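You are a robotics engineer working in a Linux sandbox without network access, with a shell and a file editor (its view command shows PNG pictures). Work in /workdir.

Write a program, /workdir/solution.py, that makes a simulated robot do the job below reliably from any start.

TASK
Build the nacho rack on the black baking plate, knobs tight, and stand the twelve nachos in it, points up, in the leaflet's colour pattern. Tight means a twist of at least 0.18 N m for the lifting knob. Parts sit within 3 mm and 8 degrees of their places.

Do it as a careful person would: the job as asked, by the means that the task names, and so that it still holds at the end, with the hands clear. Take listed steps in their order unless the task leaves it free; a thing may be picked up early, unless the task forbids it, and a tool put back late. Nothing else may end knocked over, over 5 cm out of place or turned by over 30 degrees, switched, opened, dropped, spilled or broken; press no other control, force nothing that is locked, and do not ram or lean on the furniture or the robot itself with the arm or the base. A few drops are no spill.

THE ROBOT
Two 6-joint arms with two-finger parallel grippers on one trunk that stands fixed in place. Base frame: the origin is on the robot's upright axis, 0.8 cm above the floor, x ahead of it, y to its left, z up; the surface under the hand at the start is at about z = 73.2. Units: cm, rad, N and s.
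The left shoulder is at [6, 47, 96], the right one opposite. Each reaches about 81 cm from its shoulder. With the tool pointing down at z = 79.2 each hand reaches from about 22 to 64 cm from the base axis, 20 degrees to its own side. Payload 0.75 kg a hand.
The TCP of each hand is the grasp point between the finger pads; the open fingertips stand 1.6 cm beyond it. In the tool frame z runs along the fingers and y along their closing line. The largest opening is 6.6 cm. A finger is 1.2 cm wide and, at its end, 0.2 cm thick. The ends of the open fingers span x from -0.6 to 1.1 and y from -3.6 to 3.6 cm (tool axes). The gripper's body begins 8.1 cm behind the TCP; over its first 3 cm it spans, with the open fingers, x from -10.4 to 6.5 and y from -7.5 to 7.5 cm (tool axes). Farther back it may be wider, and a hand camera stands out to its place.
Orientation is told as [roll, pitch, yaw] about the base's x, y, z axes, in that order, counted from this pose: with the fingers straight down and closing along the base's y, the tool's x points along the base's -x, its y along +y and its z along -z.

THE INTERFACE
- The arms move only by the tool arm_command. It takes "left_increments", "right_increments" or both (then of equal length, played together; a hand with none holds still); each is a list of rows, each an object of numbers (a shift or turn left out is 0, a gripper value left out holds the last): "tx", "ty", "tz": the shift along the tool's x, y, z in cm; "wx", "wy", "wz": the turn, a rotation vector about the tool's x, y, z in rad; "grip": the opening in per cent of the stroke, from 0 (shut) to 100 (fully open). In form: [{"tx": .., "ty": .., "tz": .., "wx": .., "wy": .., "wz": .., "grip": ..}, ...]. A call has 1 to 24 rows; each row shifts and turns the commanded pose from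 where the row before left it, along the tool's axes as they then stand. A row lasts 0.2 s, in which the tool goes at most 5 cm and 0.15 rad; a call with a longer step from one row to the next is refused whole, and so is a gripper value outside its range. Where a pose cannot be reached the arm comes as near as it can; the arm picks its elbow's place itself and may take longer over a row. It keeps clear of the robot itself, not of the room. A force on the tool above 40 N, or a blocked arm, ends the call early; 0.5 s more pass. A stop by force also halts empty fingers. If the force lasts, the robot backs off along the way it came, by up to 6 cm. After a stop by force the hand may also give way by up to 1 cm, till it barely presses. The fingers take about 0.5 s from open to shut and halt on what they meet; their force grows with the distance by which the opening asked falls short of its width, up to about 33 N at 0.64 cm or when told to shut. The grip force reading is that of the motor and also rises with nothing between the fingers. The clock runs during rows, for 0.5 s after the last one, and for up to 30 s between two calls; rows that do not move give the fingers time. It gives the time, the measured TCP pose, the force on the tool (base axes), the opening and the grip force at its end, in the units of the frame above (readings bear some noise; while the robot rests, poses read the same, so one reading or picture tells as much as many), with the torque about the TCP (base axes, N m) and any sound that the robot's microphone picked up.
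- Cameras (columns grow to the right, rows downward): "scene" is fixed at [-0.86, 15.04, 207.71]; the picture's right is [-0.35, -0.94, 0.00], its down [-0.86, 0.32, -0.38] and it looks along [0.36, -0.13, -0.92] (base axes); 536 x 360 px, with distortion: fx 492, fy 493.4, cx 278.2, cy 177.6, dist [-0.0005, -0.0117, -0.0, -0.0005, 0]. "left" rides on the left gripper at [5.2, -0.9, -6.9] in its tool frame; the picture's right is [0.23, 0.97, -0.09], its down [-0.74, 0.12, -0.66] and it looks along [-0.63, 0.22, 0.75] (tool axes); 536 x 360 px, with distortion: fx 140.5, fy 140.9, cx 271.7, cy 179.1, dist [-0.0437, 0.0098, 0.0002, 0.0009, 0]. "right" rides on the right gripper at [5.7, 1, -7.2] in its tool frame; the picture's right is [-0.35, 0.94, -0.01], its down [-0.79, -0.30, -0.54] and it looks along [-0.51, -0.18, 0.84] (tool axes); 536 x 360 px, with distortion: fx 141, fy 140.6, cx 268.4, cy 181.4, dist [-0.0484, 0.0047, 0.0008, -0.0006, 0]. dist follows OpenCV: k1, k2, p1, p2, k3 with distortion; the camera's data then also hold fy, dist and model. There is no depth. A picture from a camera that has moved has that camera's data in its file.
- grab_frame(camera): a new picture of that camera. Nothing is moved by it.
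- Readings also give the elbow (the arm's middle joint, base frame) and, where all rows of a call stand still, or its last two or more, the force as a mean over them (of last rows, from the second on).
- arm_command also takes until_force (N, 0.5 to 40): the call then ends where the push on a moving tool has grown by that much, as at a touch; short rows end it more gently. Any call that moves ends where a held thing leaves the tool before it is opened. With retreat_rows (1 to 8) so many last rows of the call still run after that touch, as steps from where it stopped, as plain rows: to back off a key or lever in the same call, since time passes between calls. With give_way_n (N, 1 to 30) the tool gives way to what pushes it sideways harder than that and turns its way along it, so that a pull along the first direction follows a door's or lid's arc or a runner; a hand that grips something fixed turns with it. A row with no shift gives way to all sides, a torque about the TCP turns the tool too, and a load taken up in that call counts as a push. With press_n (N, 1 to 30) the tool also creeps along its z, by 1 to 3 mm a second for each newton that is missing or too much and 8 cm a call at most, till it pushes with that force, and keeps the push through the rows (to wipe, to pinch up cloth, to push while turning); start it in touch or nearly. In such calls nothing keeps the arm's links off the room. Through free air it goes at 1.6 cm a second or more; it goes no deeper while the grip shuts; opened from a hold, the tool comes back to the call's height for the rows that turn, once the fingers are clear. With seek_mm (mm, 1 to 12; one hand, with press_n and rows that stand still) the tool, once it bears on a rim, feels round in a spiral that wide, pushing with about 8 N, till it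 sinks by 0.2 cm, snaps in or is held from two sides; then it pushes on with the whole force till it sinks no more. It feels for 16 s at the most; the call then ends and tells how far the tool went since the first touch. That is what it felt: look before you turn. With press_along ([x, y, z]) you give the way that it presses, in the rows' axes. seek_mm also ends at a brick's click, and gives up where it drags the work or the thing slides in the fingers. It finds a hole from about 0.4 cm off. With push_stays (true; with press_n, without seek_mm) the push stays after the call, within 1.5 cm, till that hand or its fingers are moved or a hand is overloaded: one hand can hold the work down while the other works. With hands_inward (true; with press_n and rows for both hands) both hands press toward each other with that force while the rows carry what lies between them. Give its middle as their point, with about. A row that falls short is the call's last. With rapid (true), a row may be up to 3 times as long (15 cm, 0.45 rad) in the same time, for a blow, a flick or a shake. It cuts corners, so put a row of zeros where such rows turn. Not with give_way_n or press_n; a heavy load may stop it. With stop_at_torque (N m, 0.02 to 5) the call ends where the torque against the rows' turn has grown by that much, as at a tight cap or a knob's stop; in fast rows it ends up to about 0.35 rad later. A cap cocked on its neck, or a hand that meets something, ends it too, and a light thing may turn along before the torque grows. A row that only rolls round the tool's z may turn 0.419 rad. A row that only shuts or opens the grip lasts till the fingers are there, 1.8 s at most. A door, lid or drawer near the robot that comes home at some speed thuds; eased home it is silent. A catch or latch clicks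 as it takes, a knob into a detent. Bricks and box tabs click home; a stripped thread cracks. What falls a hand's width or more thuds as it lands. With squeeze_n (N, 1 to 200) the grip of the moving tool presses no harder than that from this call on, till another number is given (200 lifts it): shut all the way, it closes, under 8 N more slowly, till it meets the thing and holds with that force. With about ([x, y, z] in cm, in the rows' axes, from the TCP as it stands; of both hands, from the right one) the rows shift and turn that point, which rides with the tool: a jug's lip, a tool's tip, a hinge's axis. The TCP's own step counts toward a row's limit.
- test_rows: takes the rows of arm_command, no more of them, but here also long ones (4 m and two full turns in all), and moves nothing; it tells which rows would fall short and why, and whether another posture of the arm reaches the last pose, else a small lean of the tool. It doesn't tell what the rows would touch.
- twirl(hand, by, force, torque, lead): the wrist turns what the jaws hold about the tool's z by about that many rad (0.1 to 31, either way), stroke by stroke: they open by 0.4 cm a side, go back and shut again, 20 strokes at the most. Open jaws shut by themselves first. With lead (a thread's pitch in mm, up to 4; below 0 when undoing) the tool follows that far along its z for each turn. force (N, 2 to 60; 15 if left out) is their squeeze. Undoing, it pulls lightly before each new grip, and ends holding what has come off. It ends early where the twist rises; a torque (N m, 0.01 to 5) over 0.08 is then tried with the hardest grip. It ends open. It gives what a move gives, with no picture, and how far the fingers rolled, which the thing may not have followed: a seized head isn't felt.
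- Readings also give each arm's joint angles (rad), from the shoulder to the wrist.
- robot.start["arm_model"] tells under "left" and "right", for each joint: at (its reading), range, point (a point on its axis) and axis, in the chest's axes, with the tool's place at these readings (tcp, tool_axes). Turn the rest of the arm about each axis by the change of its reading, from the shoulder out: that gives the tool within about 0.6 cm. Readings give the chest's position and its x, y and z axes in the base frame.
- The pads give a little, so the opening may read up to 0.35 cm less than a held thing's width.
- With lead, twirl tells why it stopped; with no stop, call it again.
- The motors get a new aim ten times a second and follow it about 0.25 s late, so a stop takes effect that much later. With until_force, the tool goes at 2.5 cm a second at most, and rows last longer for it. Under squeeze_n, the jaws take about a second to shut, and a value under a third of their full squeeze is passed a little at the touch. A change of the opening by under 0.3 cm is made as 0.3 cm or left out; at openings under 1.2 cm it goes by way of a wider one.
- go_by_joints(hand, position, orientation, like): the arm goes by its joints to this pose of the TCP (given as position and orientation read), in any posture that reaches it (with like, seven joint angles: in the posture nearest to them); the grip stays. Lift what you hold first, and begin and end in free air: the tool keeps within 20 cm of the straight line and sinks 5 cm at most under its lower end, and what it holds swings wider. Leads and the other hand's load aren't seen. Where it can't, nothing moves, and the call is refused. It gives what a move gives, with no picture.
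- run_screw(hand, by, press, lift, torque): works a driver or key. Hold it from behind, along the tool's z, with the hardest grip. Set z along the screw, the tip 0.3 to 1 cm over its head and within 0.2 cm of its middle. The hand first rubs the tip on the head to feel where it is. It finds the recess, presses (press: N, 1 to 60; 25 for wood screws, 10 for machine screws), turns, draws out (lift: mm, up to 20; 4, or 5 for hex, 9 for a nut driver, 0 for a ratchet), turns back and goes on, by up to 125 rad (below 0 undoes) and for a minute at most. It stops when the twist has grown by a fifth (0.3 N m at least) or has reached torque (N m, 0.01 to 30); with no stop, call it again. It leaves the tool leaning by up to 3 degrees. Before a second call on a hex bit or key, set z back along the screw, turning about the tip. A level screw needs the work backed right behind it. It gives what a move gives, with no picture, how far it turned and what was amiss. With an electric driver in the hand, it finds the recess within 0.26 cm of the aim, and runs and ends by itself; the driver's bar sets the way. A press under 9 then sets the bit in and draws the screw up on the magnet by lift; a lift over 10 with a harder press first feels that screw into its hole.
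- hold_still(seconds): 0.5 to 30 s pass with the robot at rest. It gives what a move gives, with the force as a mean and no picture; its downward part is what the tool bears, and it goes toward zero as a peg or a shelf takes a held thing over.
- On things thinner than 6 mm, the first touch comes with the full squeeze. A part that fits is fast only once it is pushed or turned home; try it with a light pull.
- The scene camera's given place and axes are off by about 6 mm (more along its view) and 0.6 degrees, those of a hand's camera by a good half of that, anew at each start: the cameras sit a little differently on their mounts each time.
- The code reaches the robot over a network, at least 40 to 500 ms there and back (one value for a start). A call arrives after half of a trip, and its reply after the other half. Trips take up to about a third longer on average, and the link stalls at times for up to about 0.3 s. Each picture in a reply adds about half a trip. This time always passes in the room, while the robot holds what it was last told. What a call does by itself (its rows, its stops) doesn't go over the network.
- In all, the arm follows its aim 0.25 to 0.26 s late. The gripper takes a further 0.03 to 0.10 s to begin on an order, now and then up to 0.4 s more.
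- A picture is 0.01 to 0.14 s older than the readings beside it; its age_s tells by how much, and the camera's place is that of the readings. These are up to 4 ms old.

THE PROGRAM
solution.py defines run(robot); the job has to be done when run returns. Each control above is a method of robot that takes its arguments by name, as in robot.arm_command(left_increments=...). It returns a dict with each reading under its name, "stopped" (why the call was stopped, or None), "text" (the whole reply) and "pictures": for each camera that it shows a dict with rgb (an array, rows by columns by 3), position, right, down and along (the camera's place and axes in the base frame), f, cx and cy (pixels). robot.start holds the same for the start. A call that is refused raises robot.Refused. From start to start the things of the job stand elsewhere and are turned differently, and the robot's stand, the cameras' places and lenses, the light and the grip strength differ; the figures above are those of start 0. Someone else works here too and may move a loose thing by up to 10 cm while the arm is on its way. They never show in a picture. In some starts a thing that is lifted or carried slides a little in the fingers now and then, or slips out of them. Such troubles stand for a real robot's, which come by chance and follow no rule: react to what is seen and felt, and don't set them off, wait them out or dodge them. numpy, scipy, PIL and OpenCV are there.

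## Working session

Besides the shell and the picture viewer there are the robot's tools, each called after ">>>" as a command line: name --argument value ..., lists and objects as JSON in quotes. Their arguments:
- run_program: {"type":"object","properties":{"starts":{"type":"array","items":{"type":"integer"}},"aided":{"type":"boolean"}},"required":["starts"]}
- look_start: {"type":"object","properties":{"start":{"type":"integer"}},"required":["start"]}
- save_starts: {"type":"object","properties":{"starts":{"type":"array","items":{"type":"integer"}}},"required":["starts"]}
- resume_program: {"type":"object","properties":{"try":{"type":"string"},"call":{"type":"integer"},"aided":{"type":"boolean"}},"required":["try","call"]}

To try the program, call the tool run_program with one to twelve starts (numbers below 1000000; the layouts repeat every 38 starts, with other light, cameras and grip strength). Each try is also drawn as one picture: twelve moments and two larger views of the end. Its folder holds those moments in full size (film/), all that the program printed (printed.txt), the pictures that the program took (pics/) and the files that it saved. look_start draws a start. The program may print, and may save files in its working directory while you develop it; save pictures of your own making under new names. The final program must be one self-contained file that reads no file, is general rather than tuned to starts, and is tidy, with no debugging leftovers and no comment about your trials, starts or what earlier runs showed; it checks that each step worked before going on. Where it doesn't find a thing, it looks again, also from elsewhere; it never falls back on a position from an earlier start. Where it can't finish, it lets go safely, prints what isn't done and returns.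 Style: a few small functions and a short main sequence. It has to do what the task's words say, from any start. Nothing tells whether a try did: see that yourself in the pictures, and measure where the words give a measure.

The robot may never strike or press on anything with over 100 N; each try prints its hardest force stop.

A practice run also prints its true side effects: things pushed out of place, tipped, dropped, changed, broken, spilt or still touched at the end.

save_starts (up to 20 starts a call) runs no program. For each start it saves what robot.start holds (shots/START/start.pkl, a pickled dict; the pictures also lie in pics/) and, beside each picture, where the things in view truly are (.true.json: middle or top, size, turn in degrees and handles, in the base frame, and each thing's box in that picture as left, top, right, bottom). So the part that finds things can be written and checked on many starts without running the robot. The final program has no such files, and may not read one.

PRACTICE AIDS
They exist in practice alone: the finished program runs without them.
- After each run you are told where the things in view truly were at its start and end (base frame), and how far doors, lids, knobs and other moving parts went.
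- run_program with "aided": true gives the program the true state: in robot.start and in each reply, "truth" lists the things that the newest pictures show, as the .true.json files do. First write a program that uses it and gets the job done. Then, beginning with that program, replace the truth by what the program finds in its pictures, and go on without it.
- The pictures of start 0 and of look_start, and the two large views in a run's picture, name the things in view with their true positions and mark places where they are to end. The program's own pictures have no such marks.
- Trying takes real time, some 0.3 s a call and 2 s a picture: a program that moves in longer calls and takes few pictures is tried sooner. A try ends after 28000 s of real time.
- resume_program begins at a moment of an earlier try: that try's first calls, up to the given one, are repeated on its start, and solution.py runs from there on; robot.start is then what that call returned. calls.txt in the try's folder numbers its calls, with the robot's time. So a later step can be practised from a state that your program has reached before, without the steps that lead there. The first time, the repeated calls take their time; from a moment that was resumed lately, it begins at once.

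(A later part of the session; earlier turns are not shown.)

```bash
cd /workdir && cat src/g_find.py src/h_survey.py src/i_plan.py
```

```text
# ---------------------------------------------------------------- finding things

CELL = 0.3
CELLS = np.stack(np.meshgrid(np.arange(12, 90, CELL), np.arange(-52, 58, CELL), [0], indexing="ij"), -1)[:, :, 0]


def balance(world, views):
    """Sets each camera's gains so that the table has its usual green."""
    for arm in world.arms:
        colours = []
        for view in (view for view in views if view.arm is arm):
            view.enter()
            pixels = view.pixels(grid(range(30, 62), range(-36, 46), [world.level]))
            colours.append(view.sample(pixels[None])[0, view.shows(pixels, view.cover(arm.fingers))])
        colours = np.vstack(colours) / arm.gain + 1
        colours = colours[colours[:, 1] > 30]
        green = colours[:, 1] / colours[:, 0] + 0.3 * np.minimum(colours[:, 1] / colours[:, 2], 1.4)
        low, high = np.percentile(green, (60, 92))
        arm.gain = np.float32((0.78, 1.0, 0.8) / np.median(colours[(green >= low) & (green <= high)], axis=0))


def top_map(world, views, colour, height):
    """How like a colour the cells at a height over the table look, as a mean over the views that show them."""
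    points, total, weights = apply(world.table.pose @ shift(z=height), CELLS), 0, 0.03
    for view in views:
        view.enter()
        pixels, sight = view.pixels(points), view.pose[:3, 3] - points
        shown = view.shows(pixels, view.cover(view.arm.fingers + world.things, points[0, 0, 2] - 0.2))
        weight = shown * (sight[..., 2] * 25 / (sight ** 2).sum(-1)) ** 2
        total, weights = total + weight * likeness(view.hues(pixels), colour), weights + weight
    return np.float32(total / weights)


def candidates(maps, allowed, shape, size, rest, sweep):
    """Poses on the table, best first, at which maps of some heights are high within a shape and low around it."""
    reach = int(norm(apply(rest, shape.corners)[:, :2], axis=1).max() * size / CELL) + 6
    patch = grid(*[np.arange(-reach, reach + 1) * CELL / size] * 2, [0]).reshape(2 * reach + 1, -1, 3)
    yaws = np.arange(-sweep, sweep + 0.01, 35 / shape.radius) * DEG
    scores = np.zeros((len(yaws),) + CELLS.shape[:2], np.float32)
    for (height, cells), (score, yaw) in itertools.product(maps.items(), zip(scores, yaws)):
        outside = shape.distance(apply(inv(turn(z=yaw) @ rest), patch + (0, 0, height)))
        inner, outer = outside < 0.1, abs(outside - 0.9) < 0.45
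        score += cv2.filter2D(cells, -1, (inner / inner.sum() - outer / outer.sum()) / len(maps))
    best, yaws = scores.max(0) * allowed, yaws[scores.argmax(0)]
    while best.max() > 0.15:
        cell = np.unravel_index(best.argmax(), best.shape)
        pose = shift(*CELLS[cell]) @ turn(z=yaws[cell]) @ rest
        yield pose
        best[(shape.distance(apply(inv(pose), CELLS)) < 1) & (norm(CELLS - CELLS[cell], axis=-1) < 4)] = 0


def map_table(world, views):
    """Notes the table's outline. Whatever is neither bare table nor a known thing counts as a steep hill."""
    bare = top_map(world, views, TABLE_COLOUR, 0) > 0.3
    for thing in world.things:
        bare |= thing.distance(apply(world.table.pose, CELLS + (0, 0, 0.5))) < 1.5
    bare = cv2.morphologyEx(np.uint8(bare), cv2.MORPH_OPEN, np.ones((7, 7)))
    hull = cv2.convexHull(cv2.findNonZero(bare)) if bare.any() else np.zeros((1, 2), np.int32)
    bare = cv2.morphologyEx(bare, cv2.MORPH_CLOSE, np.ones((5, 5)))
    world.surface = cv2.fillConvexPoly(np.zeros_like(bare), hull, 1)
    unknown = (1 - bare) & (world.surface | (CELLS[..., 0] > 55) & (CELLS[..., 1] > -30))
    world.hills = (cv2.distanceTransform(unknown, cv2.DIST_L2, 3) * CELL * 2).clip(0, 30)
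    world.hills[CELLS[..., 0] < 19] = 0
    world.hills[CELLS[..., 0] < 16] = PLATFORM[1] - world.level


def confirm(world, views, thing, enough=0.62):
    """Matches a thing in all views, and gives it up as lost unless they bear it out."""
    saved = world.save()
    views = sorted(views, key=lambda view: norm(view.pose[:3, 3] - thing.middle))
    for view in views:
        view.matches.pop(thing, None)
    for view in views * 2:
        world.see(view, [thing])
    matches = [view.matches[thing] for view in views if thing in view.matches]
    weights = np.array([match.count * match.share for match in matches])
    quality = weights @ [match.quality for match in matches] / (weights.sum() + 3)
    trace("  confirm", thing.shape.name, thing.pose[:3, 3], quality, weights.sum())
    if quality < enough or not any(match.sound for match in matches):
        world.restore(saved)
        thing.lose()


def find(world, views, shape, rest=np.eye(4), heights=None, colour=None, sweep=90, lean=0):
    """Looks on the table for the lost things of a shape."""
    if not world.lost(shape):
        return
    tries, wide = 3 * len(world.lost(shape)) + 5, 0.25 + shape.radius / 25
    heights = heights or [shape.bodies[0][:, 2].max()]
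    maps = {height: top_map(world, views, colour or COLOURS[shape], height * world.scale) for height in heights}
    poses = (pose for pose in candidates(maps, world.surface, shape, world.scale, rest, sweep)
             if all(other.distance(apply(world.table.pose @ pose, shape.middle)) > 0.1 for other in world.things))
    for pose in itertools.islice(poses, tries):
        for thing in world.lost(shape)[:1]:
            thing.put(world.table, pose, (wide, wide, 0, lean * DEG, 0, (2 + 25 / shape.radius) * DEG))
            confirm(world, views, thing)


def face_hues(world, views, nacho):
    """The colour of a nacho's face against that of its board, as a weighted median over the views."""
    rows = [np.zeros((4, 1)) + [[0], [0], [0], [0.02]]]
    for view in views:
        view.enter()
        sight = apply(inv(nacho.pose), view.pose[:3, 3])
        points = apply(nacho.pose, np.array([(-0.7, 0, 1.8), (0.7, 0, 1.8), (0, 0, 2), (0, 0, 2.4)]) * nacho.size)
        wood = apply(nacho.parent.pose, grid([0], (-4, -2, 0, 2, 4), [1.5]) * nacho.size)
        wood = wood[view.within(view.pixels(wood)) & ~world.screen(view, nacho.parent)(wood)]
        if len(wood):
            shown = view.within(view.pixels(points)) & ~world.screen(view, nacho)(points, 1.2)
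            hues = np.squeeze(view.hues(view.pixels(points)[None])) - np.median(view.hues(view.pixels(wood)[None]), axis=2)
            rows.append(np.vstack([hues, shown * (25 * sight[1] / (sight @ sight)) ** 2]))
    *hues, weights = np.hstack(rows)
    return [np.sort(hue)[np.searchsorted(np.cumsum(weights[np.argsort(hue)]), weights.sum() / 2)] for hue in hues]


def find_slotted_nachos(world, views, board):
    """Shares the lost nachos out among a board's slots by their colours; slots may stay empty."""
    lost = world.lost(*NACHOS)
    probes = [Node(world, board, world.sized(slot), np.zeros(6), NACHOS[0]) for slot in BOARD_SLOTS]
    world.nodes += probes
    hues = [face_hues(world, views, probe) for probe in probes]
    del world.nodes[-len(probes):]
    means, widths = zip(*[SLOT_COLOURS[nacho.shape] for nacho in lost], *[SLOT_COLOURS[None]] * len(probes))
    for slot, k in zip(*linear_sum_assignment(norm((np.array(hues)[:, None] - means) / widths, axis=2))):
        trace("  slot", np.array(hues[slot]), k < len(lost) and lost[k].shape.name)
        if k < len(lost):
            lost[k].fit(board, probes[slot].local)


# ---------------------------------------------------------------- the survey

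# Where the left hand looks from: x, y, height over the table, yaw and pitch. The right hand mirrors it.
LOOKOUTS = ((36, 40, 19, 0, 10), (58, 36, 22, 0, 30), (54, 36, 20, -85, 10), (51, 21, 21, -10, 25),
            (47, 9, 21, -60, 20), (40, 10, 20, -10, 15), (29, 12, 20, 0, 0), (30, 27, 21, 0, 0))
MORE_LOOKOUTS = ((44, 45, 16, -30, 10), (50, 30, 16, -130, 0), (44, 16, 16, -120, 10), (32, 6, 16, -130, 15),
                 (28, 22, 16, -90, 0), (32, 38, 16, -140, 10))


def rest_pose(world, arm):
    return downward(34, 36 * arm.side, world.level + 22, -60 * arm.side)


def look_round(world, lookouts):
    views = []
    for arm in world.arms:
        for x, y, height, yaw, pitch in lookouts:
            arm.move(downward(x, y * arm.side, world.level + height, yaw * arm.side, pitch))
            views.append(world.shoot(arm))
        arm.move(rest_pose(world, arm))
    return views


def recheck(world, views):
    """Gives up as lost whatever is no longer where it was. Nachos in slots are always looked for anew."""
    for thing in world.things:
        if thing.shape in NACHOS and thing.parent.shape in (BOARD, PLATE):
            thing.lose()
        elif thing.found and not (thing.fitted or thing.held):
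            thing.loosen(world.play(thing) / 4)
            confirm(world, views, thing)


def find_racked_nachos(world, views):
    """Tries the lost nachos in the rack's slots, first in those that are meant for their colour."""
    meant = [pair for step in steps(world) for pair in step if pair[0] in NACHOS]
    for shape, place in meant + [(shape, place) for other, place in meant for shape in NACHOS if shape is not other]:
        if world.lost(shape) and not place.sitter(*NACHOS):
            nacho = world.lost(shape)[0]
            nacho.put(world.plate, place.seat, IN_SLOT)
            confirm(world, views, nacho, 0.4)
            trace("  racked", nacho.found and step_of(inv(place.pose) @ nacho.pose))
            if nacho.found and place.miss(nacho) < 0.7:
                nacho.fit(world.plate, place.seat)


def find_all(world, views):
    stances = [(arm.reading, arm.width) for arm in world.arms]
    balance(world, views)
    recheck(world, views)
    map_table(world, views)
    find(world, views, PLATE, rest=turn(z=-90 * DEG), colour=world.plate.parts and RACK_COLOUR)
    for shape in (BOARD, RAIL, BAR):
        find(world, views, shape)
    find(world, views, KNOB, heights=[2.3], sweep=0)
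    for board in world.all(BOARD):
        find_slotted_nachos(world, views, board)
    if world.plate.found and world.plate.parts:
        find_racked_nachos(world, views)
    for shape in NACHOS:
        find(world, views, shape, heights=[1.9, 2.8], lean=4)
    for view in views:
        world.see(view)
    map_table(world, views)
    for arm, stance in zip(world.arms, stances):
        arm.stand(*stance)
    trace("FOUND", [len(world.all(shape)) for shape in COUNTS], world.scale)


def survey(world):
    """Looks over the whole table, and once more from elsewhere if anything is missing."""
    views = look_round(world, LOOKOUTS)
    find_all(world, views)
    if world.lost(*COUNTS):
        find_all(world, views + look_round(world, MORE_LOOKOUTS))


# ---------------------------------------------------------------- planning

REACH, HOVER, RELAY_COST = 59.9, 4.0, 3
Way = collections.namedtuple("Way", "cost thing arm grasp place")
NO_WAY = Way(np.inf, None, None, None, None)
cost_of = operator.itemgetter(0)


class Place:
    """Where a thing is to sit on a parent, and how far it is guided on its way down."""

    def __init__(self, parent, local, depth=0.0):
        self.parent, self.local, self.depth = parent, local, depth

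    @property
    def seat(self):
        return self.parent.world.sized(self.local) if self.parent.shape else self.local

    @property
    def pose(self):
        return self.parent.pose @ self.seat

    def turns(self, shape):
        """The same place, in each of the ways round that are alike for a shape."""
        angles = np.arange(0, 360, 30 if shape is KNOB else 180) * DEG
        return [Place(self.parent, self.local @ turn(z=angle), self.depth) for angle in angles]

    def miss(self, thing):
        """How far any corner of a thing is from where it belongs."""
        corners = np.array([(0, 0, 0), (0, 0, KNOB_TOP)]) if thing.shape is KNOB else thing.shape.corners
        return min(norm(apply(place.pose, corners) - apply(thing.pose, corners), axis=1).max()
                   for place in self.turns(thing.shape)[:2])

    def sitter(self, *shapes):
        return next((thing for thing in self.parent.world.all(*shapes) if thing.fitted and self.miss(thing) < 1), None)


def grasp_at(x, y, low, yaw, pitch, lean=0):
    """A pose of the tool with its pads at a spot and its fingertips down to a height; a lean tips its closing line."""
    pose = downward(0, 0, 0, 0, pitch) @ shift(x=-0.27 * (pitch != 0), z=-1.0)
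    pose = shift(z=-apply(pose, FINGERS[1].bodies[0])[:, 2].min()) @ pose
    return shift(x, y, low) @ turn(z=yaw * DEG) @ turn(x=lean * DEG) @ pose


def grasps(shape):
    """The ways to hold a shape, as pairs of a cost and a pose of the tool."""
    spots, bites = [0], [(0, 1.7, 0), (1.8, 2.3, 0)]  # A bite is a cost, the fingertips' height and a lean.
    if shape is KNOB:
        bites = [(0, 1.4, 0)]
    elif shape is RAIL:
        spots, bites = (-3, 0, 3, -6, -9, 6), [(0, 0.5, 0)] + [(abs(lean) / 6, 0.8, lean) for lean in (10, -10, 19, -19, 26, -26)]
    elif shape is BAR:
        spots, bites = (-2.5, 0, 2.5, -5.5, 5.5), [(0, 0.2, 0), (4, 0.42, 10), (4, 0.42, -10)]
    pitches, yaws = (0, -10, 10, -20, 20, -30, 30, 40, 50), range(0, 360, 30 if shape is KNOB else 180)
    return sorted(((cost + (pitch / 30) ** 2 + (max(abs(x + 1.5), 1.5) / 4) ** 2, turn(z=yaw * DEG) @ grasp_at(x, 0, low, 0, pitch, lean))
                   for x, (cost, low, lean), pitch, yaw in itertools.product(spots, bites, pitches, yaws)), key=cost_of)


def suits(grasp, shape, place):
    """Parts go into their places only from a square grip, and a knob only from the tool's axis."""
    on_axis = grasp[2, 2] < -0.997 and norm(grasp[:2, 3]) < 0.3
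    return not place.depth or abs(grasp[2, 1]) < 0.1 and (on_axis or shape is not KNOB)


def opening(thing):
    return {RAIL: 3.3, BAR: 3.3, KNOB: 4.4}.get(thing.shape, 1.5)


def cells_of(points):
    index = np.int32((points[..., :2] - CELLS[0, 0, :2]) / CELL + 0.5).clip(0, np.array(CELLS.shape[:2]) - 1)
    return index[..., 0], index[..., 1]


def relief(world, without=()):
    """The heights of all that stands on the table, a little widened."""
    heights = world.hills.copy()
    for thing in world.things:
        if not (thing.held or thing in without):
            points = thing.points
            np.maximum.at(heights, cells_of(points), points[:, 2] - world.level)
    return cv2.dilate(heights, np.ones((3, 3))) + world.level


def clearance(heights, points):
    return (points[:, 2] - heights[cells_of(points)]).min()


def hand_points(width):
    return np.vstack([HAND_ROOM] + [FINGERS[side].surface + (0, side * width / 2, 0) for side in (1, -1)])


def strain(arm, pose, heights, hand):
    """The cost of bringing a hand down to a pose; infinite where it is out of reach or something is in the way."""
    if norm(arm.wrist(pose)) > REACH + 1.5 or clearance(heights, apply(pose, hand)) < 0:
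        return np.inf
    angles = arm.angles_for(pose)
    told = arm.pose_of(angles)
    far = norm(arm.wrist(told) + (0, 0, 2))
    if far > REACH or far < 22 or angles[1] > 1.2 or angles[4] > 2.1 or abs(angles[5]) > 2.9:
        return np.inf
    if told[0, 3] < 40 and (apply(told, hand)[:, ::2] < PLATFORM).all(1).any():
        return np.inf
    return (max(far - 57, 0) / 3) ** 2 + 0.05 * angles[5] ** 2


def holds_at(world, thing, pose, heights):
    """The ways in which a thing could be taken at a pose, as cost, arm and grasp, best first."""
    hand, holds = hand_points(opening(thing)), []
    for arm in world.arms:
        ways = ((cost + strain(arm, pose @ grasp, heights, hand), arm, grasp) for cost, grasp in GRASPS[thing.shape])
        holds += itertools.islice((way for way in ways if way[0] < np.inf), 60)
    return sorted(holds, key=cost_of)


def holds_of(world, thing):
    held = [(0, arm, inv(thing.local)) for arm in world.arms if arm.load is thing]
    return held or holds_at(world, thing, thing.pose, relief(world, [thing]))


def best_way(thing, holds, place, heights):
    """The cheapest way to set a thing on a place with one of some holds."""
    best, hand = NO_WAY, hand_points(opening(thing))
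    turns = [(turned, turned.pose) for turned in place.turns(thing.shape)]
    for (cost, arm, grasp), (turned, pose) in itertools.product(holds, turns):
        if cost < best.cost and suits(grasp, thing.shape, place):
            best = min(best, Way(cost + strain(arm, pose @ grasp, heights, hand), thing, arm, grasp, turned), key=cost_of)
    return best


def free_spots(world, thing, kept_free):
    """Places on the table with room for a thing, the nearest to it and to the middle of the work first."""
    free = np.uint8((relief(world, [thing]) < world.level + 0.1) & world.surface & ~kept_free)
    room = cv2.distanceTransform(free, cv2.DIST_L2, 3) * CELL
    spots = grid(np.arange(24, 62, 2.0), np.arange(-44, 45, 2.0), [0])
    outline_points, found = np.vstack(thing.shape.skins)[::3] * thing.size, []
    for yaw in np.arange(0, 1 if thing.shape is KNOB else 180, 15) * DEG:
        least = room[cells_of(spots[:, None] + apply(turn(z=yaw), outline_points))].min(1)
        cost = norm(spots - thing.middle * (1, 1, 0), axis=1) / 2 + norm(spots - (36, 0, 0), axis=1) - 6 * least.clip(0, 4)
        found += [(cost[k], *spots[k], yaw) for k in np.flatnonzero(least > 1.5)]
    chosen = []
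    for _, *spot, yaw in sorted(found):
        if all(norm(place.local[:3, 3] - spot) > 5 for place in chosen):
            chosen.append(Place(world.table, shift(*spot) @ turn(z=yaw)))
            yield chosen[-1]


def free_slots(world):
    """The empty slots in the rack, from the near row on, and those in the boards."""
    places = [place for row in nacho_places(world)[::-1] for place in row]
    places += [Place(board, slot, 1.0) for board in world.all(BOARD) for slot in BOARD_SLOTS]
    return [place for place in places if not place.sitter(*NACHOS)]


def way_aside(world, thing, kept_free=np.False_):
    """The best way to lay a thing somewhere on the table from where it is easy to take again."""
    holds, heights, ways = holds_of(world, thing), relief(world, [thing]), [NO_WAY]
    for k, spot in enumerate(itertools.islice(free_spots(world, thing, kept_free), 20)):
        way = best_way(thing, holds, spot, heights)
        if way.cost + 0.2 * k < ways[-1].cost:
            again = [cost for cost, _, _ in holds_at(world, thing, shift(x=-0.7) @ spot.pose, heights)] + [9]
            ways.append(min(ways[-1], way._replace(cost=way.cost + 0.2 * k + 2 * again[0]), key=cost_of))
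    return ways[-1]


def way_to(world, thing, places, relayed):
    """The best way for a thing to one of some places, or else its first leg, to where the thing can be taken anew."""
    holds, heights = holds_of(world, thing), relief(world, [thing])
    best = min((best_way(thing, holds, place, heights) for place in places), key=cost_of)
    stops = free_slots(world) if thing.shape in NACHOS else free_spots(world, thing, np.False_)
    for stop in itertools.islice(stops, 24 if relayed and holds else 0):
        leg = best_way(thing, holds, stop, heights)
        cost = leg.cost + RELAY_COST * (1 + (stop.parent.shape is BOARD))
        if cost + 0.5 < best.cost:
            again = holds_at(world, thing, stop.pose, heights)
            cost += min(best_way(thing, again, place, heights).cost for place in places)
            best = min(best, leg._replace(cost=cost), key=cost_of)
    return best


GRASPS = {shape: grasps(shape) for shape in (RAIL, BAR, KNOB, *NACHOS)}
```

```bash
cd /workdir && cat src/j_skills.py src/k_slide.py src/m_task.py
```

```text
# ---------------------------------------------------------------- carrying things

# Upward forces, friction included, at which the hand counts as touching and as pressing.
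LIGHT, FIRM = 5, 8
TIGHT = 0.35  # N m: the 0.18 that is asked, with room for the friction in the reading.


def hop(arm, goal):
    """Takes the tool to a pose, high enough for the hand and its load to pass over everything."""
    start, points, load = arm.tool.pose, hand_points(arm.width), arm.load
    if load:
        points = np.vstack([points, apply(inv(start), load.points)])
    heights = cv2.dilate(relief(arm.world), np.ones((11, 11))) + 2
    way = [start] + arm.line(arm.angles(start), arm.angles(goal), 2)
    top = max(goal[2, 3] + 2, *(pose[2, 3] - min(0, clearance(heights, apply(pose, points))) for pose in way))
    arm.move(*[shift(z=top - pose[2, 3]) @ pose for pose in (start, goal) if top > pose[2, 3] + 0.3], goal)


def close_in(arm, pose, goal, lever, tolerance, watched):
    """Brings a frame that rides with the tool down onto a goal in ever shorter steps; both are given by functions.

    Tells how far off to the side it ended, with a turn counted at the given lever.
    """
    for count in range(16):
        if count in (0, 2):
            check_present(arm, *watched)
        above = pose()[2, 3] - goal()[2, 3]
        error = step_of(inv(pose()) @ shift(z=above) @ goal())
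        off = np.hypot(error[0], abs(error[1]) + lever * abs(error[5]))
        trace("close", above, off, error, arm.force)
        if above < (0.12 if off < tolerance else -0.08):
            break
        before = arm.angles(arm.reading)
        sink(arm, pose(), 0.7 * error, max(np.clip(0.6 * above, 0.03, 0.4), above - 1.3), lever)
        if arm.force[2] > FIRM:
            break
        arm.anchor(before)
    return off


def sink(arm, pose, step, drop, lever):
    arm.nudge(pose, step - np.r_[drop * pose[2, :3], 0, 0, 0], np.array([50, 50, 33, 80, 80 + 5 * lever, 50 * lever]))


def check_present(arm, *things):
    """Looks, and objects if one of the things is plainly not where it was."""
    things = [thing for thing in things if thing.shape]
    view = arm.world.look(arm, *things)
    for thing in things:
        match = view.matches.get(thing)
        trace("  see", thing.shape.name, match and (match.count, match.share, match.quality, match.doubt))
        if match and match.count and match.share > 0.25 and match.quality < 0.3 and thing.shape not in NACHOS:
            raise Trouble(f"the {thing.shape.name} is not where it was")


def grips(arm, thing):
    thickness = np.ptp(thing.shape.corners[:, 1]) * thing.size
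    return max(0.05, thickness - 0.45) < arm.width < thickness + 0.5


def check_grip(arm, thing):
    if not grips(arm, thing):
        raise Trouble(f"the {thing.shape.name} is not in the {arm.name} hand")


def reach_for(arm, thing, grasp):
    """Brings the tool down to a pose on a thing."""
    hop(arm, shift(z=HOVER) @ thing.pose @ grasp)
    close_in(arm, lambda: arm.tool.pose @ inv(grasp), lambda: thing.pose, 2, 0.2, [thing, thing.parent])


def take(arm, thing, grasp):
    arm.grip(opening(thing))
    reach_for(arm, thing, grasp)
    arm.grip(0, squeeze_n=200)
    trace("grip", arm.width)
    check_grip(arm, thing)
    offset = step_of(inv(arm.tool.pose @ inv(grasp)) @ thing.pose)
    thing.put(arm.tool, inv(grasp) @ frame(offset * (1, 0, 1, 0, 1, 0)), IN_HAND)


def lower(arm, thing, place, lever):
    """Goes on down till the thing is home or bears on something, and tells whether it has gone in."""
    for _ in range(16):
        above = thing.pose[2, 3] - place.pose[2, 3]
        error = step_of(inv(thing.pose) @ shift(z=above) @ place.pose)
        entered = above < place.depth * thing.size - 0.45
        trace("lower", above, error, arm.force)
        if above < 0.08 or arm.force[2] > (FIRM if entered else LIGHT):
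            break
        sink(arm, thing.pose, 0.7 * error, min(above + 0.05, 0.5 if entered else 0.3), lever)
    return -0.35 < above < (0.75 if thing.shape is KNOB else 0.35) and abs(error[1]) < 0.5


def feel_in(arm):
    """Rubs the held thing round on the rim of its place till it sinks in."""
    down = (-arm.tool.pose[2, :3]).tolist()
    reply = arm.send([{}] * 3, press_n=6, seek_mm=4, press_along=down)
    arm.command = arm.reading
    trace("seek", reply["stopped"], arm.force)


def set_down(arm, thing, place):
    """Lowers the held thing onto a place, and lifts it for a new try where it does not go in."""
    lever = 0.5 if thing.shape is KNOB else max(2, thing.shape.radius - 1)
    watched = [thing, place.parent] if place.depth else []
    entry = shift(z=place.depth * thing.size + 0.2)
    hop(arm, shift(z=2) @ entry @ place.pose @ inv(thing.local))
    for _ in range(6):
        check_grip(arm, thing)
        off = close_in(arm, lambda: thing.pose, lambda: entry @ place.pose, lever, 0.08 if place.depth else 1, watched)
        if not suits(inv(thing.local), thing.shape, place):
            raise Trouble(f"the {thing.shape.name} has shifted in the hand")
        if off < 0.2 or not place.depth:
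            if lower(arm, thing, place, lever) or not place.depth:
                return
            feel_in(arm)
            check_present(arm, *watched)
            if lower(arm, thing, place, lever):
                return
        arm.move(*[shift(z=height) @ entry @ place.pose @ inv(thing.local) for height in (3, 1.6)], pace=1.0)
    raise Trouble(f"the {thing.shape.name} does not go into its place")


def twist(arm):
    """Twists a seated knob bit by bit, and tells whether it has come to stand well over the twist that is asked."""
    arm.grip(0, squeeze_n=200)
    for count in range(25):
        if arm.rolled > 2.95 or arm.roll(0.05, 0.03, rests=2) or count > 5 and arm.moment[2] < 0.1:
            break
        trace("twist", "%.3f" % arm.rolled, arm.moment, arm.force, arm.width)
        if arm.moment[2] > TIGHT:
            return True
    return False


def tighten(arm, knob, place):
    """Runs the held knob down its stud stroke by stroke, with a grip that slips before the thread can strip."""
    height = norm(knob.local[:3, 3])
    for stroke in range(14):
        arm.grip(0, squeeze_n=14)
        stopped = arm.roll(2.6 - arm.rolled, 0.4, ahead=0.08, stop_at_torque=0.1)
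        trace("stroke", bool(stopped), arm.rolled, arm.moment, arm.force, arm.width, step_of(inv(place.pose) @ arm.tool.pose)[:3])
        check_grip(arm, knob)
        if stopped and knob.pose[2, 3] < place.pose[2, 3] + 0.25 and twist(arm):
            return
        if stopped or not stroke:
            arm.ease()
        arm.grip(3.8)
        knob.put(place.parent, shift(z=0.2) @ place.seat, spread(0.02, 0.3, 0.3, 0))
        place.parent.loosen(PLAY_LYING / 50)
        arm.roll(-2.85 - arm.rolled, 0.41)
        check_present(arm, knob, place.parent)
        error = apply(knob.pose, (0, 0, height)) - arm.tool.pose[:3, 3]
        trace("knob", step_of(inv(place.pose) @ knob.pose), error)
        if norm(error) > 0.15:
            arm.world.drive({arm: [shift(*error) @ arm.command]})
    raise Trouble("a knob does not get tight")


def let_go(arm, thing, place):
    arm.ease()
    arm.grip(opening(thing))
    if place.depth:
        thing.put(place.parent, place.seat, IN_SLOT if thing.shape in NACHOS else spread(0.03, 0.03, 0.1, 0.2))
        place.parent.loosen(PLAY_LYING / 50)
    else:
        lay_on_table(thing)
    thing.fitted = thing.shape in NACHOS and place.depth > 0
    arm.move(shift(z=HOVER) @ arm.tool.pose, pace=1.0)
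    check_present(arm, thing, thing.parent)
    trace("left", place.miss(thing), step_of(inv(place.pose) @ thing.pose))
    if place.depth and place.miss(thing) < 0.25:
        thing.fit(place.parent, place.seat)


def lay_on_table(thing):
    pose = thing.pose
    thing.put(thing.world.table, shift(*pose[:2, 3]) @ turn(z=yaw_of(pose)), spread(0.25, 0, 0, 1.5))


def make_way(world, *working):
    for arm in world.arms:
        if arm not in working and norm(arm.tool.pose[:3, 3] - rest_pose(world, arm)[:3, 3]) > 5:
            hop(arm, rest_pose(world, arm))


def carry(world, way):
    _, thing, arm, grasp, place = way
    trace("CARRY", thing.shape.name, thing.pose[:3, 3], "to", place.pose[:3, 3], arm.name, way[0], grasp[:3, 3], grasp[:3, 2])
    make_way(world, arm)
    if not thing.held:
        take(arm, thing, grasp)
    if thing.shape is not KNOB or place.miss(thing) > 1:
        arm.move(shift(z=HOVER) @ arm.tool.pose, pace=1.0)
        set_down(arm, thing, place)
    if thing.shape is KNOB and place.depth:
        tighten(arm, thing, place)
    let_go(arm, thing, place)


def back_off(world):
    """Frees the hands of whatever they do not carry, lifts them clear, and lays down any part of the rack."""
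    for arm in world.arms:
        load = arm.load
        if load and not grips(arm, load):
            load.lose()
        elif load and load.shape is KNOB and world.plate.distance(load.pose[:3, 3]) < 0.1:
            load.put(world.plate, inv(world.plate.pose) @ load.pose, np.zeros(6))
        if not arm.load:
            arm.grip(arm.width + 1.2 * arm.squeezing)
        if arm.tool.pose[2, 3] < world.level + 12:
            arm.move(shift(z=6) @ arm.tool.pose, pace=1.0)
    for arm in world.arms:
        if arm.load and arm.load.shape not in NACHOS:
            lay_aside(world, arm.load)
    make_way(world)
    for arm in world.arms:
        if not arm.load:
            arm.grip(6.6)


def lay_aside(world, thing, kept_free=np.False_):
    way = way_aside(world, thing, kept_free)
    if way.cost < np.inf:
        carry(world, way)


# ---------------------------------------------------------------- bringing the plate and the boards within reach

def between(start, end, count):
    """Poses on the way between two that differ by a shift and a turn about the upright."""
    way, angle = end[:3, 3] - start[:3, 3], yaw_of(end @ inv(start))
    return [shift(*(start[:3, 3] + share * way)) @ turn(z=share * angle) @ shift(*-start[:3, 3]) @ start
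            for share in np.linspace(0, 1, count + 1)[1:]]


def swept(thing, goal, margin):
    """The cells that a thing passes over as it slides to a goal."""
    corners = thing.shape.bodies[0] * thing.size
    corners = corners + np.sign(corners) * (margin, margin, 0)
    cells = np.transpose(cells_of(np.vstack([apply(pose, corners) for pose in [thing.pose] + between(thing.pose, goal, 2)])))
    return cv2.fillConvexPoly(np.zeros(CELLS.shape[:2], np.uint8), cv2.convexHull(np.int32(cells[:, ::-1])), 1) > 0


def wrist_gaps(world, poses, lean):
    """For each arm and each of some upright poses: how far out the wrist is when the hand leans in their plane."""
    wrists = np.array(poses) @ [(WRIST * np.sin(lean), -WRIST * np.sin(lean)), (0, 0), (22, 22), (1, 1)]
    return np.array([norm(wrists[:, :3] - arm.shoulder[:, None], axis=1).min(1) for arm in world.arms])


def berths(world, thing, unreach, movable=()):
    """Poses to slide a thing to, best first: within reach, on the table, and with little in the way."""
    room = cv2.distanceTransform(np.uint8(relief(world, [thing, *thing.parts, *movable]) < world.level + 0.1), cv2.DIST_L2, 3) * CELL
    inland = cv2.distanceTransform(world.surface, cv2.DIST_L2, 3) * CELL
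    border, start, found = thing.shape.skins[0][::2] * thing.size, thing.pose, []
    loose = [(0.7, cells_of(other.points[::9])) for other in movable]
    loose += [(20, cells_of(nacho.points)) for nacho in world.all(*NACHOS) if nacho.parent is world.table]
    goals = [(shift(x, y) @ start @ turn(z=yaw * DEG), np.hypot(x, y) / 12 + abs(yaw) / 25)
             for x, y, yaw in grid(np.arange(-24, 7, 1.5), range(-16, 17, 2), range(-30, 31, 15))]
    for cost, goal in sorted(((cost + unreach(goal), goal) for goal, cost in goals), key=cost_of)[:500]:
        squeeze = [(1 - room[cells_of(apply(pose, border))]).clip(0) ** 2 for pose in between(start, goal, 6)]
        lane = swept(thing, goal, 1.2)
        cost += 0.15 * np.sum(squeeze) + 0.3 * (inland[cells_of(apply(goal, border))] < 0.5).sum()
        found.append((cost + sum(price * lane[cells].any() for price, cells in loose), goal))
    return [goal for _, goal in sorted(found, key=cost_of)]


def best_handle(arm, thing, goal, handles, heights, width):
    """Of pairs of a cost and a pose on a thing, the one that is easiest for an arm all the way to a goal."""
    best, hand = (np.inf, None), hand_points(width)
    for cost, handle in handles:
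        rolls = []
        for pose in (thing.pose, goal):
            if cost < best[0]:
                cost += strain(arm, pose @ handle, heights, hand)
                rolls.append(arm.angles(pose @ handle)[5])
        if cost < best[0] and np.ptp(rolls) < 2:
            best = cost, handle
    return best


def clear_lane(world, thing, goal):
    """Lays aside the small parts that a sliding thing would meet."""
    lane = swept(thing, goal, 1.2)
    for other in world.all(KNOB, BAR, RAIL):
        if other.parent is world.table and lane[cells_of(other.points)].any():
            lay_aside(world, other, lane)


def plate_handles(world, goal, width):
    """For each arm a pose on a post or knob, one at each end of the plate."""
    plate, choices = world.plate, []
    heights = relief(world, [plate] + [part for part in plate.parts if part.shape is KNOB])
    for arm, x in itertools.product(world.arms, (-END, END)):
        stacked = sum(part.shape in (BAR, KNOB) and part.local[0, 3] * x > 0 for part in plate.parts)
        for y in [0] if stacked else (ROWS[0], 0, ROWS[3]):
            spot = np.multiply((x, y, 2.0 + 1.3 * stacked), plate.size)
            handles = [((pitch / 40) ** 2 + abs(y) / 10, grasp_at(*spot, yaw * arm.side - yaw_of(plate.pose) / DEG, pitch))
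                       for pitch, yaw in grid((0, 20, 30, 40, 50), range(-90, -19, 15))]
            cost, handle = best_handle(arm, plate, goal, handles, heights, width)
            choices.append((cost - 0.1 * arm.side * apply(plate.pose, spot)[1], arm, x, handle))
    pairs = [(a[0] + b[0], {a[1]: a[3], b[1]: b[3]}) for a, b in itertools.combinations(choices, 2)
             if a[1] is not b[1] and a[2] != b[2]]
    cost, handles = min(pairs, key=cost_of)
    if cost == np.inf:
        raise Trouble("the plate is out of reach")
    return handles


def draw_plate(world, plate, goal):
    """Takes the plate with both hands and draws it over the table."""
    width = 4.2 if any(part.shape is KNOB for part in plate.parts) else 2.0
    handles = plate_handles(world, goal, width)
    for arm, handle in handles.items():
        arm.grip(width)
        reach_for(arm, plate, handle)
    for arm in handles:
        arm.grip(0, squeeze_n=200)
        trace("post", arm.width)
        if arm.width < 0.2:
            raise Trouble(f"the {arm.name} hand has missed the plate's post")
    way = between(plate.pose, goal, 2)
    world.drive({arm: arm.route([pose @ handle for pose in way], 0.7) for arm, handle in handles.items()})
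    trace("drawn", [(arm.force, step_of(inv(goal) @ arm.tool.pose @ inv(handle))) for arm, handle in handles.items()])
    spot = np.mean([(arm.tool.pose @ inv(handle))[:2, 3] for arm, handle in handles.items()], axis=0)
    plate.put(world.table, shift(*spot) @ turn(z=yaw_of(goal)), spread(0.5, 0, 0, 3))
    world.drive({arm: arm.route([arm.tool.pose], 1) for arm in handles})
    for arm in handles:
        arm.grip(width + 0.5)
    world.drive({arm: arm.route([shift(z=9) @ arm.tool.pose], 2) for arm in handles})
    for arm in handles:
        arm.grip(6.6)
        check_present(arm, plate)


def fetch_plate(world):
    """Brings the plate to where the hands reach all its slots."""
    plate = world.plate
    slots = np.array([place.seat for row in nacho_places(world) for place in row])

    def unreach(pose):
        gaps = wrist_gaps(world, pose @ slots, 30 * DEG)
        too_far, too_near = (gaps.min(0) - 56).clip(0).sum(), (28 - (pose @ slots)[:, 0, 3]).clip(0).sum()
        return 0.25 * (gaps - 58).clip(0, 1.5).sum() + 2 * (too_far + too_near) + 3 * max(gaps.max(0).min() - 57, 0)

    goal = berths(world, plate, unreach, [thing for thing in world.all(RAIL, BAR, KNOB) if thing.parent is world.table])[0]
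    trace("PLATE", plate.pose[:3, 3], goal[:3, 3], yaw_of(goal) / DEG, unreach(plate.pose), unreach(goal))
    if unreach(plate.pose) > unreach(goal) + 2.5:
        clear_lane(world, plate, goal)
        draw_plate(world, plate, goal)


def slide_board(world, board, goal):
    """Presses the fingertips on a board and slides it over the table."""
    here, there = relief(world), relief(world, [board, *board.parts])
    hand = hand_points(5.0)
    handles = [((pitch / 30) ** 2 + np.hypot(x, y) / 2, grasp_at(x, y, 1.5 * board.size + 0.2, yaw, pitch))
               for x, y, yaw, pitch in grid((-3, 0, 3), (-2, 0, 2), range(0, 360, 30), (0, 15, 30))]
    handles = sorted((pair for pair in handles if clearance(here, apply(board.pose @ pair[1], hand)) > 0), key=cost_of)
    (cost, handle), arm = min(((best_handle(arm, board, goal, handles, there, 5.0), arm) for arm in world.arms),
                              key=lambda choice: choice[0][0])
    if cost == np.inf:
        raise Trouble("a board is out of reach")
    trace("BOARD", board.pose[:3, 3], goal[:3, 3], yaw_of(goal @ inv(board.pose)) / DEG, cost, handle[:3])
    make_way(world, arm)
    arm.grip(5.0)
    reach_for(arm, board, handle)
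    press = dict(press_n=5, press_along=(-arm.tool.pose[2, :3]).tolist())
    lead = shift(*(goal - board.pose)[:2, 3] * 1.3 / max(1, norm((goal - board.pose)[:2, 3])))
    way = arm.route([pose @ handle for pose in between(board.pose, lead @ goal, 2)], 0.9)
    world.drive({arm: [arm.command] * 4 + way}, **press)
    trace("slid", arm.force, step_of(inv(goal) @ arm.tool.pose @ inv(handle)))
    board.put(world.table, inv(world.table.pose) @ arm.tool.pose @ inv(handle), np.zeros(6))
    lay_on_table(board)
    board.loosen(PLAY_LYING)
    arm.move(shift(z=9) @ arm.tool.pose, pace=1.5)
    check_present(arm, board)
    trace("board", step_of(inv(goal) @ board.pose))


def fetch_board(world, board):
    """Slides a board nearer if any of its nachos is out of reach."""
    slots = np.array([nacho.local for nacho in board.parts])

    def unreach(pose):
        return ((wrist_gaps(world, pose @ slots, 25 * DEG).min(0) - 57.5).clip(0) ** 2).sum()

    if len(slots) and wrist_gaps(world, board.pose @ slots, 25 * DEG).min(0).max() > 58.7:
        goal = berths(world, board, unreach)[0]
        if unreach(goal) < unreach(board.pose) - 0.5:
            world.homes.setdefault(board, board.pose)
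            slide_board(world, board, goal)


def strayed_boards(world):
    """The boards that are still away from where they stood, the last moved first."""
    return [board for board, home in list(world.homes.items())[::-1] if board.found
            and (norm((board.pose - home)[:2, 3]) > 3 or abs(np.sin(yaw_of(board.pose @ inv(home)))) > 0.33)]


# ---------------------------------------------------------------- the job

ROUNDS = 6
RED, GREEN, YELLOW = NACHOS
# The leaflet's pattern, from the far row to the near one and from left to right.
PATTERN = ((RED, GREEN, YELLOW), (YELLOW, RED, GREEN), (GREEN, RED, YELLOW), (YELLOW, GREEN, RED))


def nacho_places(world):
    return [[Place(world.plate, shift(x, y, PLATE_TOP + RAIL_TOP - SLOT_DEPTH), SLOT_DEPTH) for x in COLUMNS] for y in ROWS]


def steps(world):
    """The leaflet's steps, each as pairs of a shape and its place."""
    plate, rails, bars = world.plate, PLATE_TOP + RAIL_TOP, PLATE_TOP + RAIL_TOP + BAR_TOP
    pins = (LONG_PIN_TOP, SHORT_PIN_TOP, SHORT_PIN_TOP, LONG_PIN_TOP)
    yield [(RAIL, Place(plate, shift(0, y, PLATE_TOP), top - PLATE_TOP)) for y, top in zip(ROWS, pins)]
    yield [(BAR, Place(plate, shift(x, 0, rails) @ turn(z=90 * DEG), STUD_TOP - rails)) for x in (-END, END)]
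    yield [(KNOB, Place(plate, shift(x, 0, bars), STUD_TOP - bars)) for x in (-END, END)]
    for colours, places in zip(PATTERN, nacho_places(world)):
        yield list(zip(colours, places))


def easiest_way(world, things, wanted):
    """The best way to bring one of some things to a place that wants its shape; relays are the second choice."""
    for relayed in (False, True):
        jobs = [(thing, [place for shape, place in wanted if shape is thing.shape]) for thing in things]
        best = min((way_to(world, thing, places, relayed) for thing, places in jobs if places), key=cost_of, default=NO_WAY)
        if best.cost < RELAY_COST + 2:
            break
    return best


def fill(world, needs):
    """Brings a part to each empty place. What is in a hand goes first, and loose nachos go before boards are slid."""
    for _ in range(12):
        wanted = [(shape, place) for shape, place in needs if not place.sitter(shape)]
        if not wanted:
            return
        settled = [place.sitter(shape) for shape, place in needs]
        free = [thing for thing in world.things if thing not in settled]
        held = [thing for thing in free if thing.held]
        way = easiest_way(world, held or [thing for thing in free if thing.parent.shape is not BOARD], wanted)
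        if way is NO_WAY and wanted[0][0] in NACHOS and not held:
            for board in world.all(BOARD):
                fetch_board(world, board)
            way = easiest_way(world, free, wanted)
        if way is NO_WAY:
            break
        carry(world, way)
    raise Trouble(f"no {wanted[0][0].name} can be brought to its place")


def build(world):
    if not world.plate.found:
        raise Trouble("the plate is not to be seen")
    fetch_plate(world)
    for needs in itertools.accumulate(steps(world)):
        fill(world, needs)


def undone(world):
    """What is still to do, in words."""
    if not world.plate.found:
        return ["the plate is not to be seen"]
    gaps = [f"a {shape.name} is not in its place" for step in steps(world) for shape, place in step if not place.sitter(shape)]
    return gaps + ["a board is not back in its place" for _ in strayed_boards(world)]


def tidy(world):
    for board in strayed_boards(world):
        slide_board(world, board, world.homes[board])


def attempt(world, *actions):
    """Does some actions in turn, and tells whether they all worked."""
    try:
        for action in actions:
            action(world)
    except (Trouble, world.robot.Refused) as trouble:
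        trace("TROUBLE", trouble)
        print("Trouble:", trouble)
        return False
    return True


def run(robot):
    world = World(robot)
    for _ in range(ROUNDS):
        if attempt(world, back_off, survey):
            if not undone(world):
                print("The rack is built and loaded.")
                return
            attempt(world, build, tidy)
    attempt(world, back_off, tidy)
    attempt(world, back_off)
    print("Not done:", "; ".join(undone(world)) or "the last check")
```

```bash
cd /workdir && cat exp/x_main.py exp/x_job.py exp/x_state.py exp/x_res.py exp/mkstate.py exp/at.py exp/dry.py build.sh ed.py; ls runs | tail -20
```

```text
import pickle, time, traceback
np.set_printoptions(precision=2,suppress=True,linewidth=200)
class Spy:
    def __init__(s,r): s.r=r; s.start=r.start; s.Refused=r.Refused; s.log=[]; s.t=0; s.calls=0
    def __getattr__(s,name):
        def f(**kw):
            out=getattr(s.r,name)(**kw); s.t=out.get('time_s',s.t); rec=dict(out)
            if rec.get('pictures'): rec['pictures']={k:dict(p,rgb=cv2.imencode('.png',p['rgb'])[1]) for k,p in rec['pictures'].items()}
            s.log.append((name,kw,rec))
            if out.get('stopped') or 'sound' in out.get('text','').lower(): trace('!!',out.get('stopped'),[l for l in out['text'].split('\n') if 'sound' in l.lower()])
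            return out
        return f
LINES=[]; SPY=[None]
def fmt(a):
    if isinstance(a,(float,np.floating)): return '%.2f'%a
    if isinstance(a,(tuple,list)): return '('+' '.join(map(fmt,a))+')'
    if isinstance(a,np.ndarray) and a.shape==(6,): a=a*[1,1,1,1/DEG,1/DEG,1/DEG]
    if isinstance(a,np.ndarray): return '['+' '.join('%.2f'%x for x in a.ravel())+']'
    return str(a)
def trace(*a):
    s=SPY[0]; LINES.append('%d t%.0f '%((len(s.log),s.t) if s else (0,0))+' '.join(map(fmt,a)))
job=run
def run(robot):
    robot=SPY[0]=Spy(robot); t0=time.process_time()
    try: job(robot)
    except Exception as e: trace(traceback.format_exc()); print('EXC',repr(e)[:200])
    finally:
        print('calls',len(robot.log),'t %.0f cpu %.0f'%(robot.t,time.process_time()-t0))
        open('trace.txt','w').write('\n'.join(LINES)+'\n'); pickle.dump(dict(start=dict(robot.start),log=robot.log),open('log.pkl','wb'))
def job(robot):
    W=World(robot)
    for arm in W.arms: arm.move(rest_pose(W,arm))
    V=look_round(W,LOOKOUTS); balance(W,V); find_all(W,V); trace('FOUND',[len(W.all(s)) for s in COLOURS],W.scale)
    build(W); make_way(W)
def export(W):
    N=W.nodes
    return dict(scale=W.scale,cov=W.covariance,maps=(getattr(W,'surface',None),W.hills),arms=[{k:getattr(a,k) for k in('mount','gain','command','reading','width')} for a in W.arms],homes={N.index(b):h for b,h in getattr(W,'homes',{}).items()},
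      nodes=[(n.shape and n.shape.name,N.index(n.parent) if n.parent else None,n.local,n.span,n.fitted) for n in N])
def restore(W,st):
    left=list(W.nodes); M=[]
    for name,*_ in st['nodes']: M.append(next(n for n in left if (n.shape and n.shape.name)==name)); left.remove(M[-1])
    for a,d in zip(W.arms,st['arms']): a.mount,a.gain,a.command=d['mount'],d['gain'],d['command']; a.stand(d['reading'],d['width'])
    for n,(name,par,local,span,fit) in zip(M,st['nodes']): n.local,n.parent,n.fitted=local,None if par is None else M[par],fit
    i=np.r_[tuple(n.span for n in M)+(-1,)]; j=np.r_[tuple(n[3] for n in st['nodes'])+(-1,)]
    W.covariance[:]=0; W.covariance[np.ix_(i,i)]=st['cov'][np.ix_(j,j)]
    W.scale=st['scale']; W.surface,W.hills=st['maps']; W.homes={M[k]:h for k,h in st['homes'].items()}; return W
def imported(robot,st):
    robot.start=dict(robot.start,pictures={c:robot.grab_frame(camera=c)['pictures'][c] for c in('left','right')}); return restore(World(robot),st)
def job(robot):
    global twist
    W=imported(robot,STATE); N=[0]
    def tw(arm):
        N[0]+=1
        arm.ease(); arm.grip(3.8); arm.roll(-2-arm.rolled,.41)
        if N[0]==2:
            for tq in (0.25,0.25):
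                r=W.call(robot.twirl,hand=arm.name,by=3,torque=tq,lead=1); arm.command=arm.reading
                trace('TWIRL',[l for l in r['text'].split('\n') if not l.startswith(('left_','right_','chest'))],arm.rolled)
        arm.grip(0,squeeze_n=200)
        for k in range(50 if N[0]==1 else 10):
            r=arm.send([{'wz':.03}]*(2 if k<25 else 4)+[{}]*2)
            trace("twist", "%.3f" % arm.rolled, arm.moment, arm.force, arm.width)
            if k%2==0: W.shoot(arm)
            if arm.rolled>2.9: break
        arm.command=arm.reading
        return True
    twist=tw
    for step in list(steps(W))[2:3]: fill(W,step)
# mkstate.py RUN CALL -> /tmp/state.py (embedded world state for resume_program)
import sys,zlib,base64,pickle,sv
open('/tmp/state.py','w').write('import zlib,base64\nSTATE=pickle.loads(zlib.decompress(base64.b64decode(%r)))\n'%base64.b64encode(zlib.compress(pickle.dumps(sv.state(sys.argv[1],int(sys.argv[2]))))))
# helpers: world of the current sol.py at a stored state of a run
import sys; sys.path[:0]=['/workdir/exp','/workdir']
import pickle,zlib,functools,numpy as np,cv2
import replay as R; from rp import dec
S=R.S; exec(open('/workdir/exp/x_state.py').read(),S.__dict__); ST0=pickle.load(open('/workdir/shots/0/start.pkl','rb'))
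@functools.lru_cache(1)
def data(run): return pickle.load(open(f'/workdir/runs/{run}/log.pkl','rb'))['log'],pickle.load(open(f'/workdir/runs/{run}/states.pkl','rb'))
def state(run,i): return pickle.loads(zlib.decompress(data(run)[1][i][1]))
def world(run,i): return S.restore(S.World(R.R0(ST0)),state(run,i))
def view(W,run,i):
    n,kw,r=data(run)[0][i-1]; arm=W.arms[kw['camera']=='right']; return S.View(arm,dec(r)['pictures'][arm.name])
def surveys(run):
    L,T=data(run); out=[]
    for i in sorted(T):
        if T[i][0]=='look_round':
            if out and i-out[-1][-1]<=3 and len(out[-1])<28: out[-1].append(i)
            else: out.append([i])
    return out
def survey_views(run,idx,W=None):
    W=W or world(run,idx[0]); L=data(run)[0]; V=[]
    for i in idx:
        r=next(r for n,k,r in L[i-1::-1] if n!='grab_frame')
        for a in W.arms: a.read(r)
        V.append(view(W,run,i))
    return W,V
# dry run of the planner on stored layouts
import sys; sys.path[:0]=['/workdir/exp']
from replay import *
SHN={s.name:s for s in S.COLOURS}
def load(n):
    L=pickle.load(open(f'lay/{n}.pkl','rb')); W=S.World(R0(pickle.load(open('shots/0/start.pkl','rb')))); W.scale=L['scale']; W.table.local[2,3]=L['table']; W.surface,W.hills=L['surface'],L['hills']
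    for name,pose,par in L['things']:
        p=min(W.all(S.BOARD),key=lambda b:np.linalg.norm(b.middle-pose[:3,3])) if par else W.table
        x=W.lost(SHN[name])[0]; x.fit(p,np.linalg.inv(p.pose)@pose); x.fitted=bool(par)
    return W
OUT=[]
def carry(W,way):
    c,thing,arm,g,pl=way; thing.put(pl.parent,pl.seat,np.zeros(6)); thing.fitted=pl.depth>0
    OUT.append('%s%s%d%s'%(thing.shape.name[:2] if thing.shape not in S.NACHOS else thing.shape.name[0],arm.name[0].upper(),round(-np.degrees(np.arcsin(g[2,0]))),'/%d>t'%np.degrees(np.arcsin(g[2,1])) if abs(g[2,1])>.01 else '' if pl.parent.shape is S.PLATE else '>b' if pl.parent.shape else '>t'))
class Done(Exception): pass
def stop(*a,**k): raise Done
def wrap(f):
    def g(W,thing,goal):
        try: f(W,thing,goal)
        except Done: pass
        OUT.append('%s(%.0f,%.0f,%.0f)'%(thing.shape.name.upper(),*(goal-thing.pose)[:2,3],np.degrees(S.yaw_of(goal@np.linalg.inv(thing.pose))))); thing.put(W.table,np.linalg.inv(W.table.pose)@goal,np.zeros(6)); IM[-1].append(topview(W,1))
    return g
S.carry=carry; S.Arm.grip=stop; S.make_way=lambda *a:None; S.draw_plate=wrap(S.draw_plate); S.slide_board=wrap(S.slide_board); S.trace=lambda *a:None; IM=[]
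for n in map(int,sys.argv[1:]):
    W=load(n); OUT.clear(); t0=time.time(); IM.append([topview(W,1,str(n))])
    try: S.build(W); S.tidy(W)
    except S.Trouble as e: OUT.append('TROUBLE '+str(e))
    IM[-1].append(topview(W,1)); print(n,'%.0fs'%(time.time()-t0),len(OUT),' '.join(OUT),flush=True)
mont([im for r in IM for im in (r[0],r[1],r[max(len(r)-2,2) if len(r)>2 else 1])],'v/a.png',6,.7)
#!/bin/bash
# usage: build.sh [extra file appended after the sources] ; OUT=file to write elsewhere
cd /workdir; cat src/[a-z]_*.py $@ > ${OUT:-solution.py}
python lint.py ${OUT:-solution.py} | grep -v "UNDEFINED trace"; true
def sub(f,*pairs):
    f='/workdir/'+f; s=open(f).read()
    for a,b in zip(pairs[::2],pairs[1::2]):
        if a not in s: print('NOT FOUND in',f,':',a[:70]); continue
        s=s.replace(a,b)
    open(f,'w').write(s)
def cut(f,a,b,new):
    """replace from a up to (not including) b; b=None: to the end"""
    f='/workdir/'+f; s=open(f).read(); i=s.index(a); j=len(s) if b is None else s.index(b,i+1)
    open(f,'w').write(s[:i]+new+s[j:])
009_start38
010_start38
010_start40
011_start0
011_start1
012_start1
013_start1
014_start21
015_start21
016_start1
017_start1
018_start1
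019_start0
019_start10
019_start14
019_start2
019_start3
019_start5
019_start6
019_start8
```

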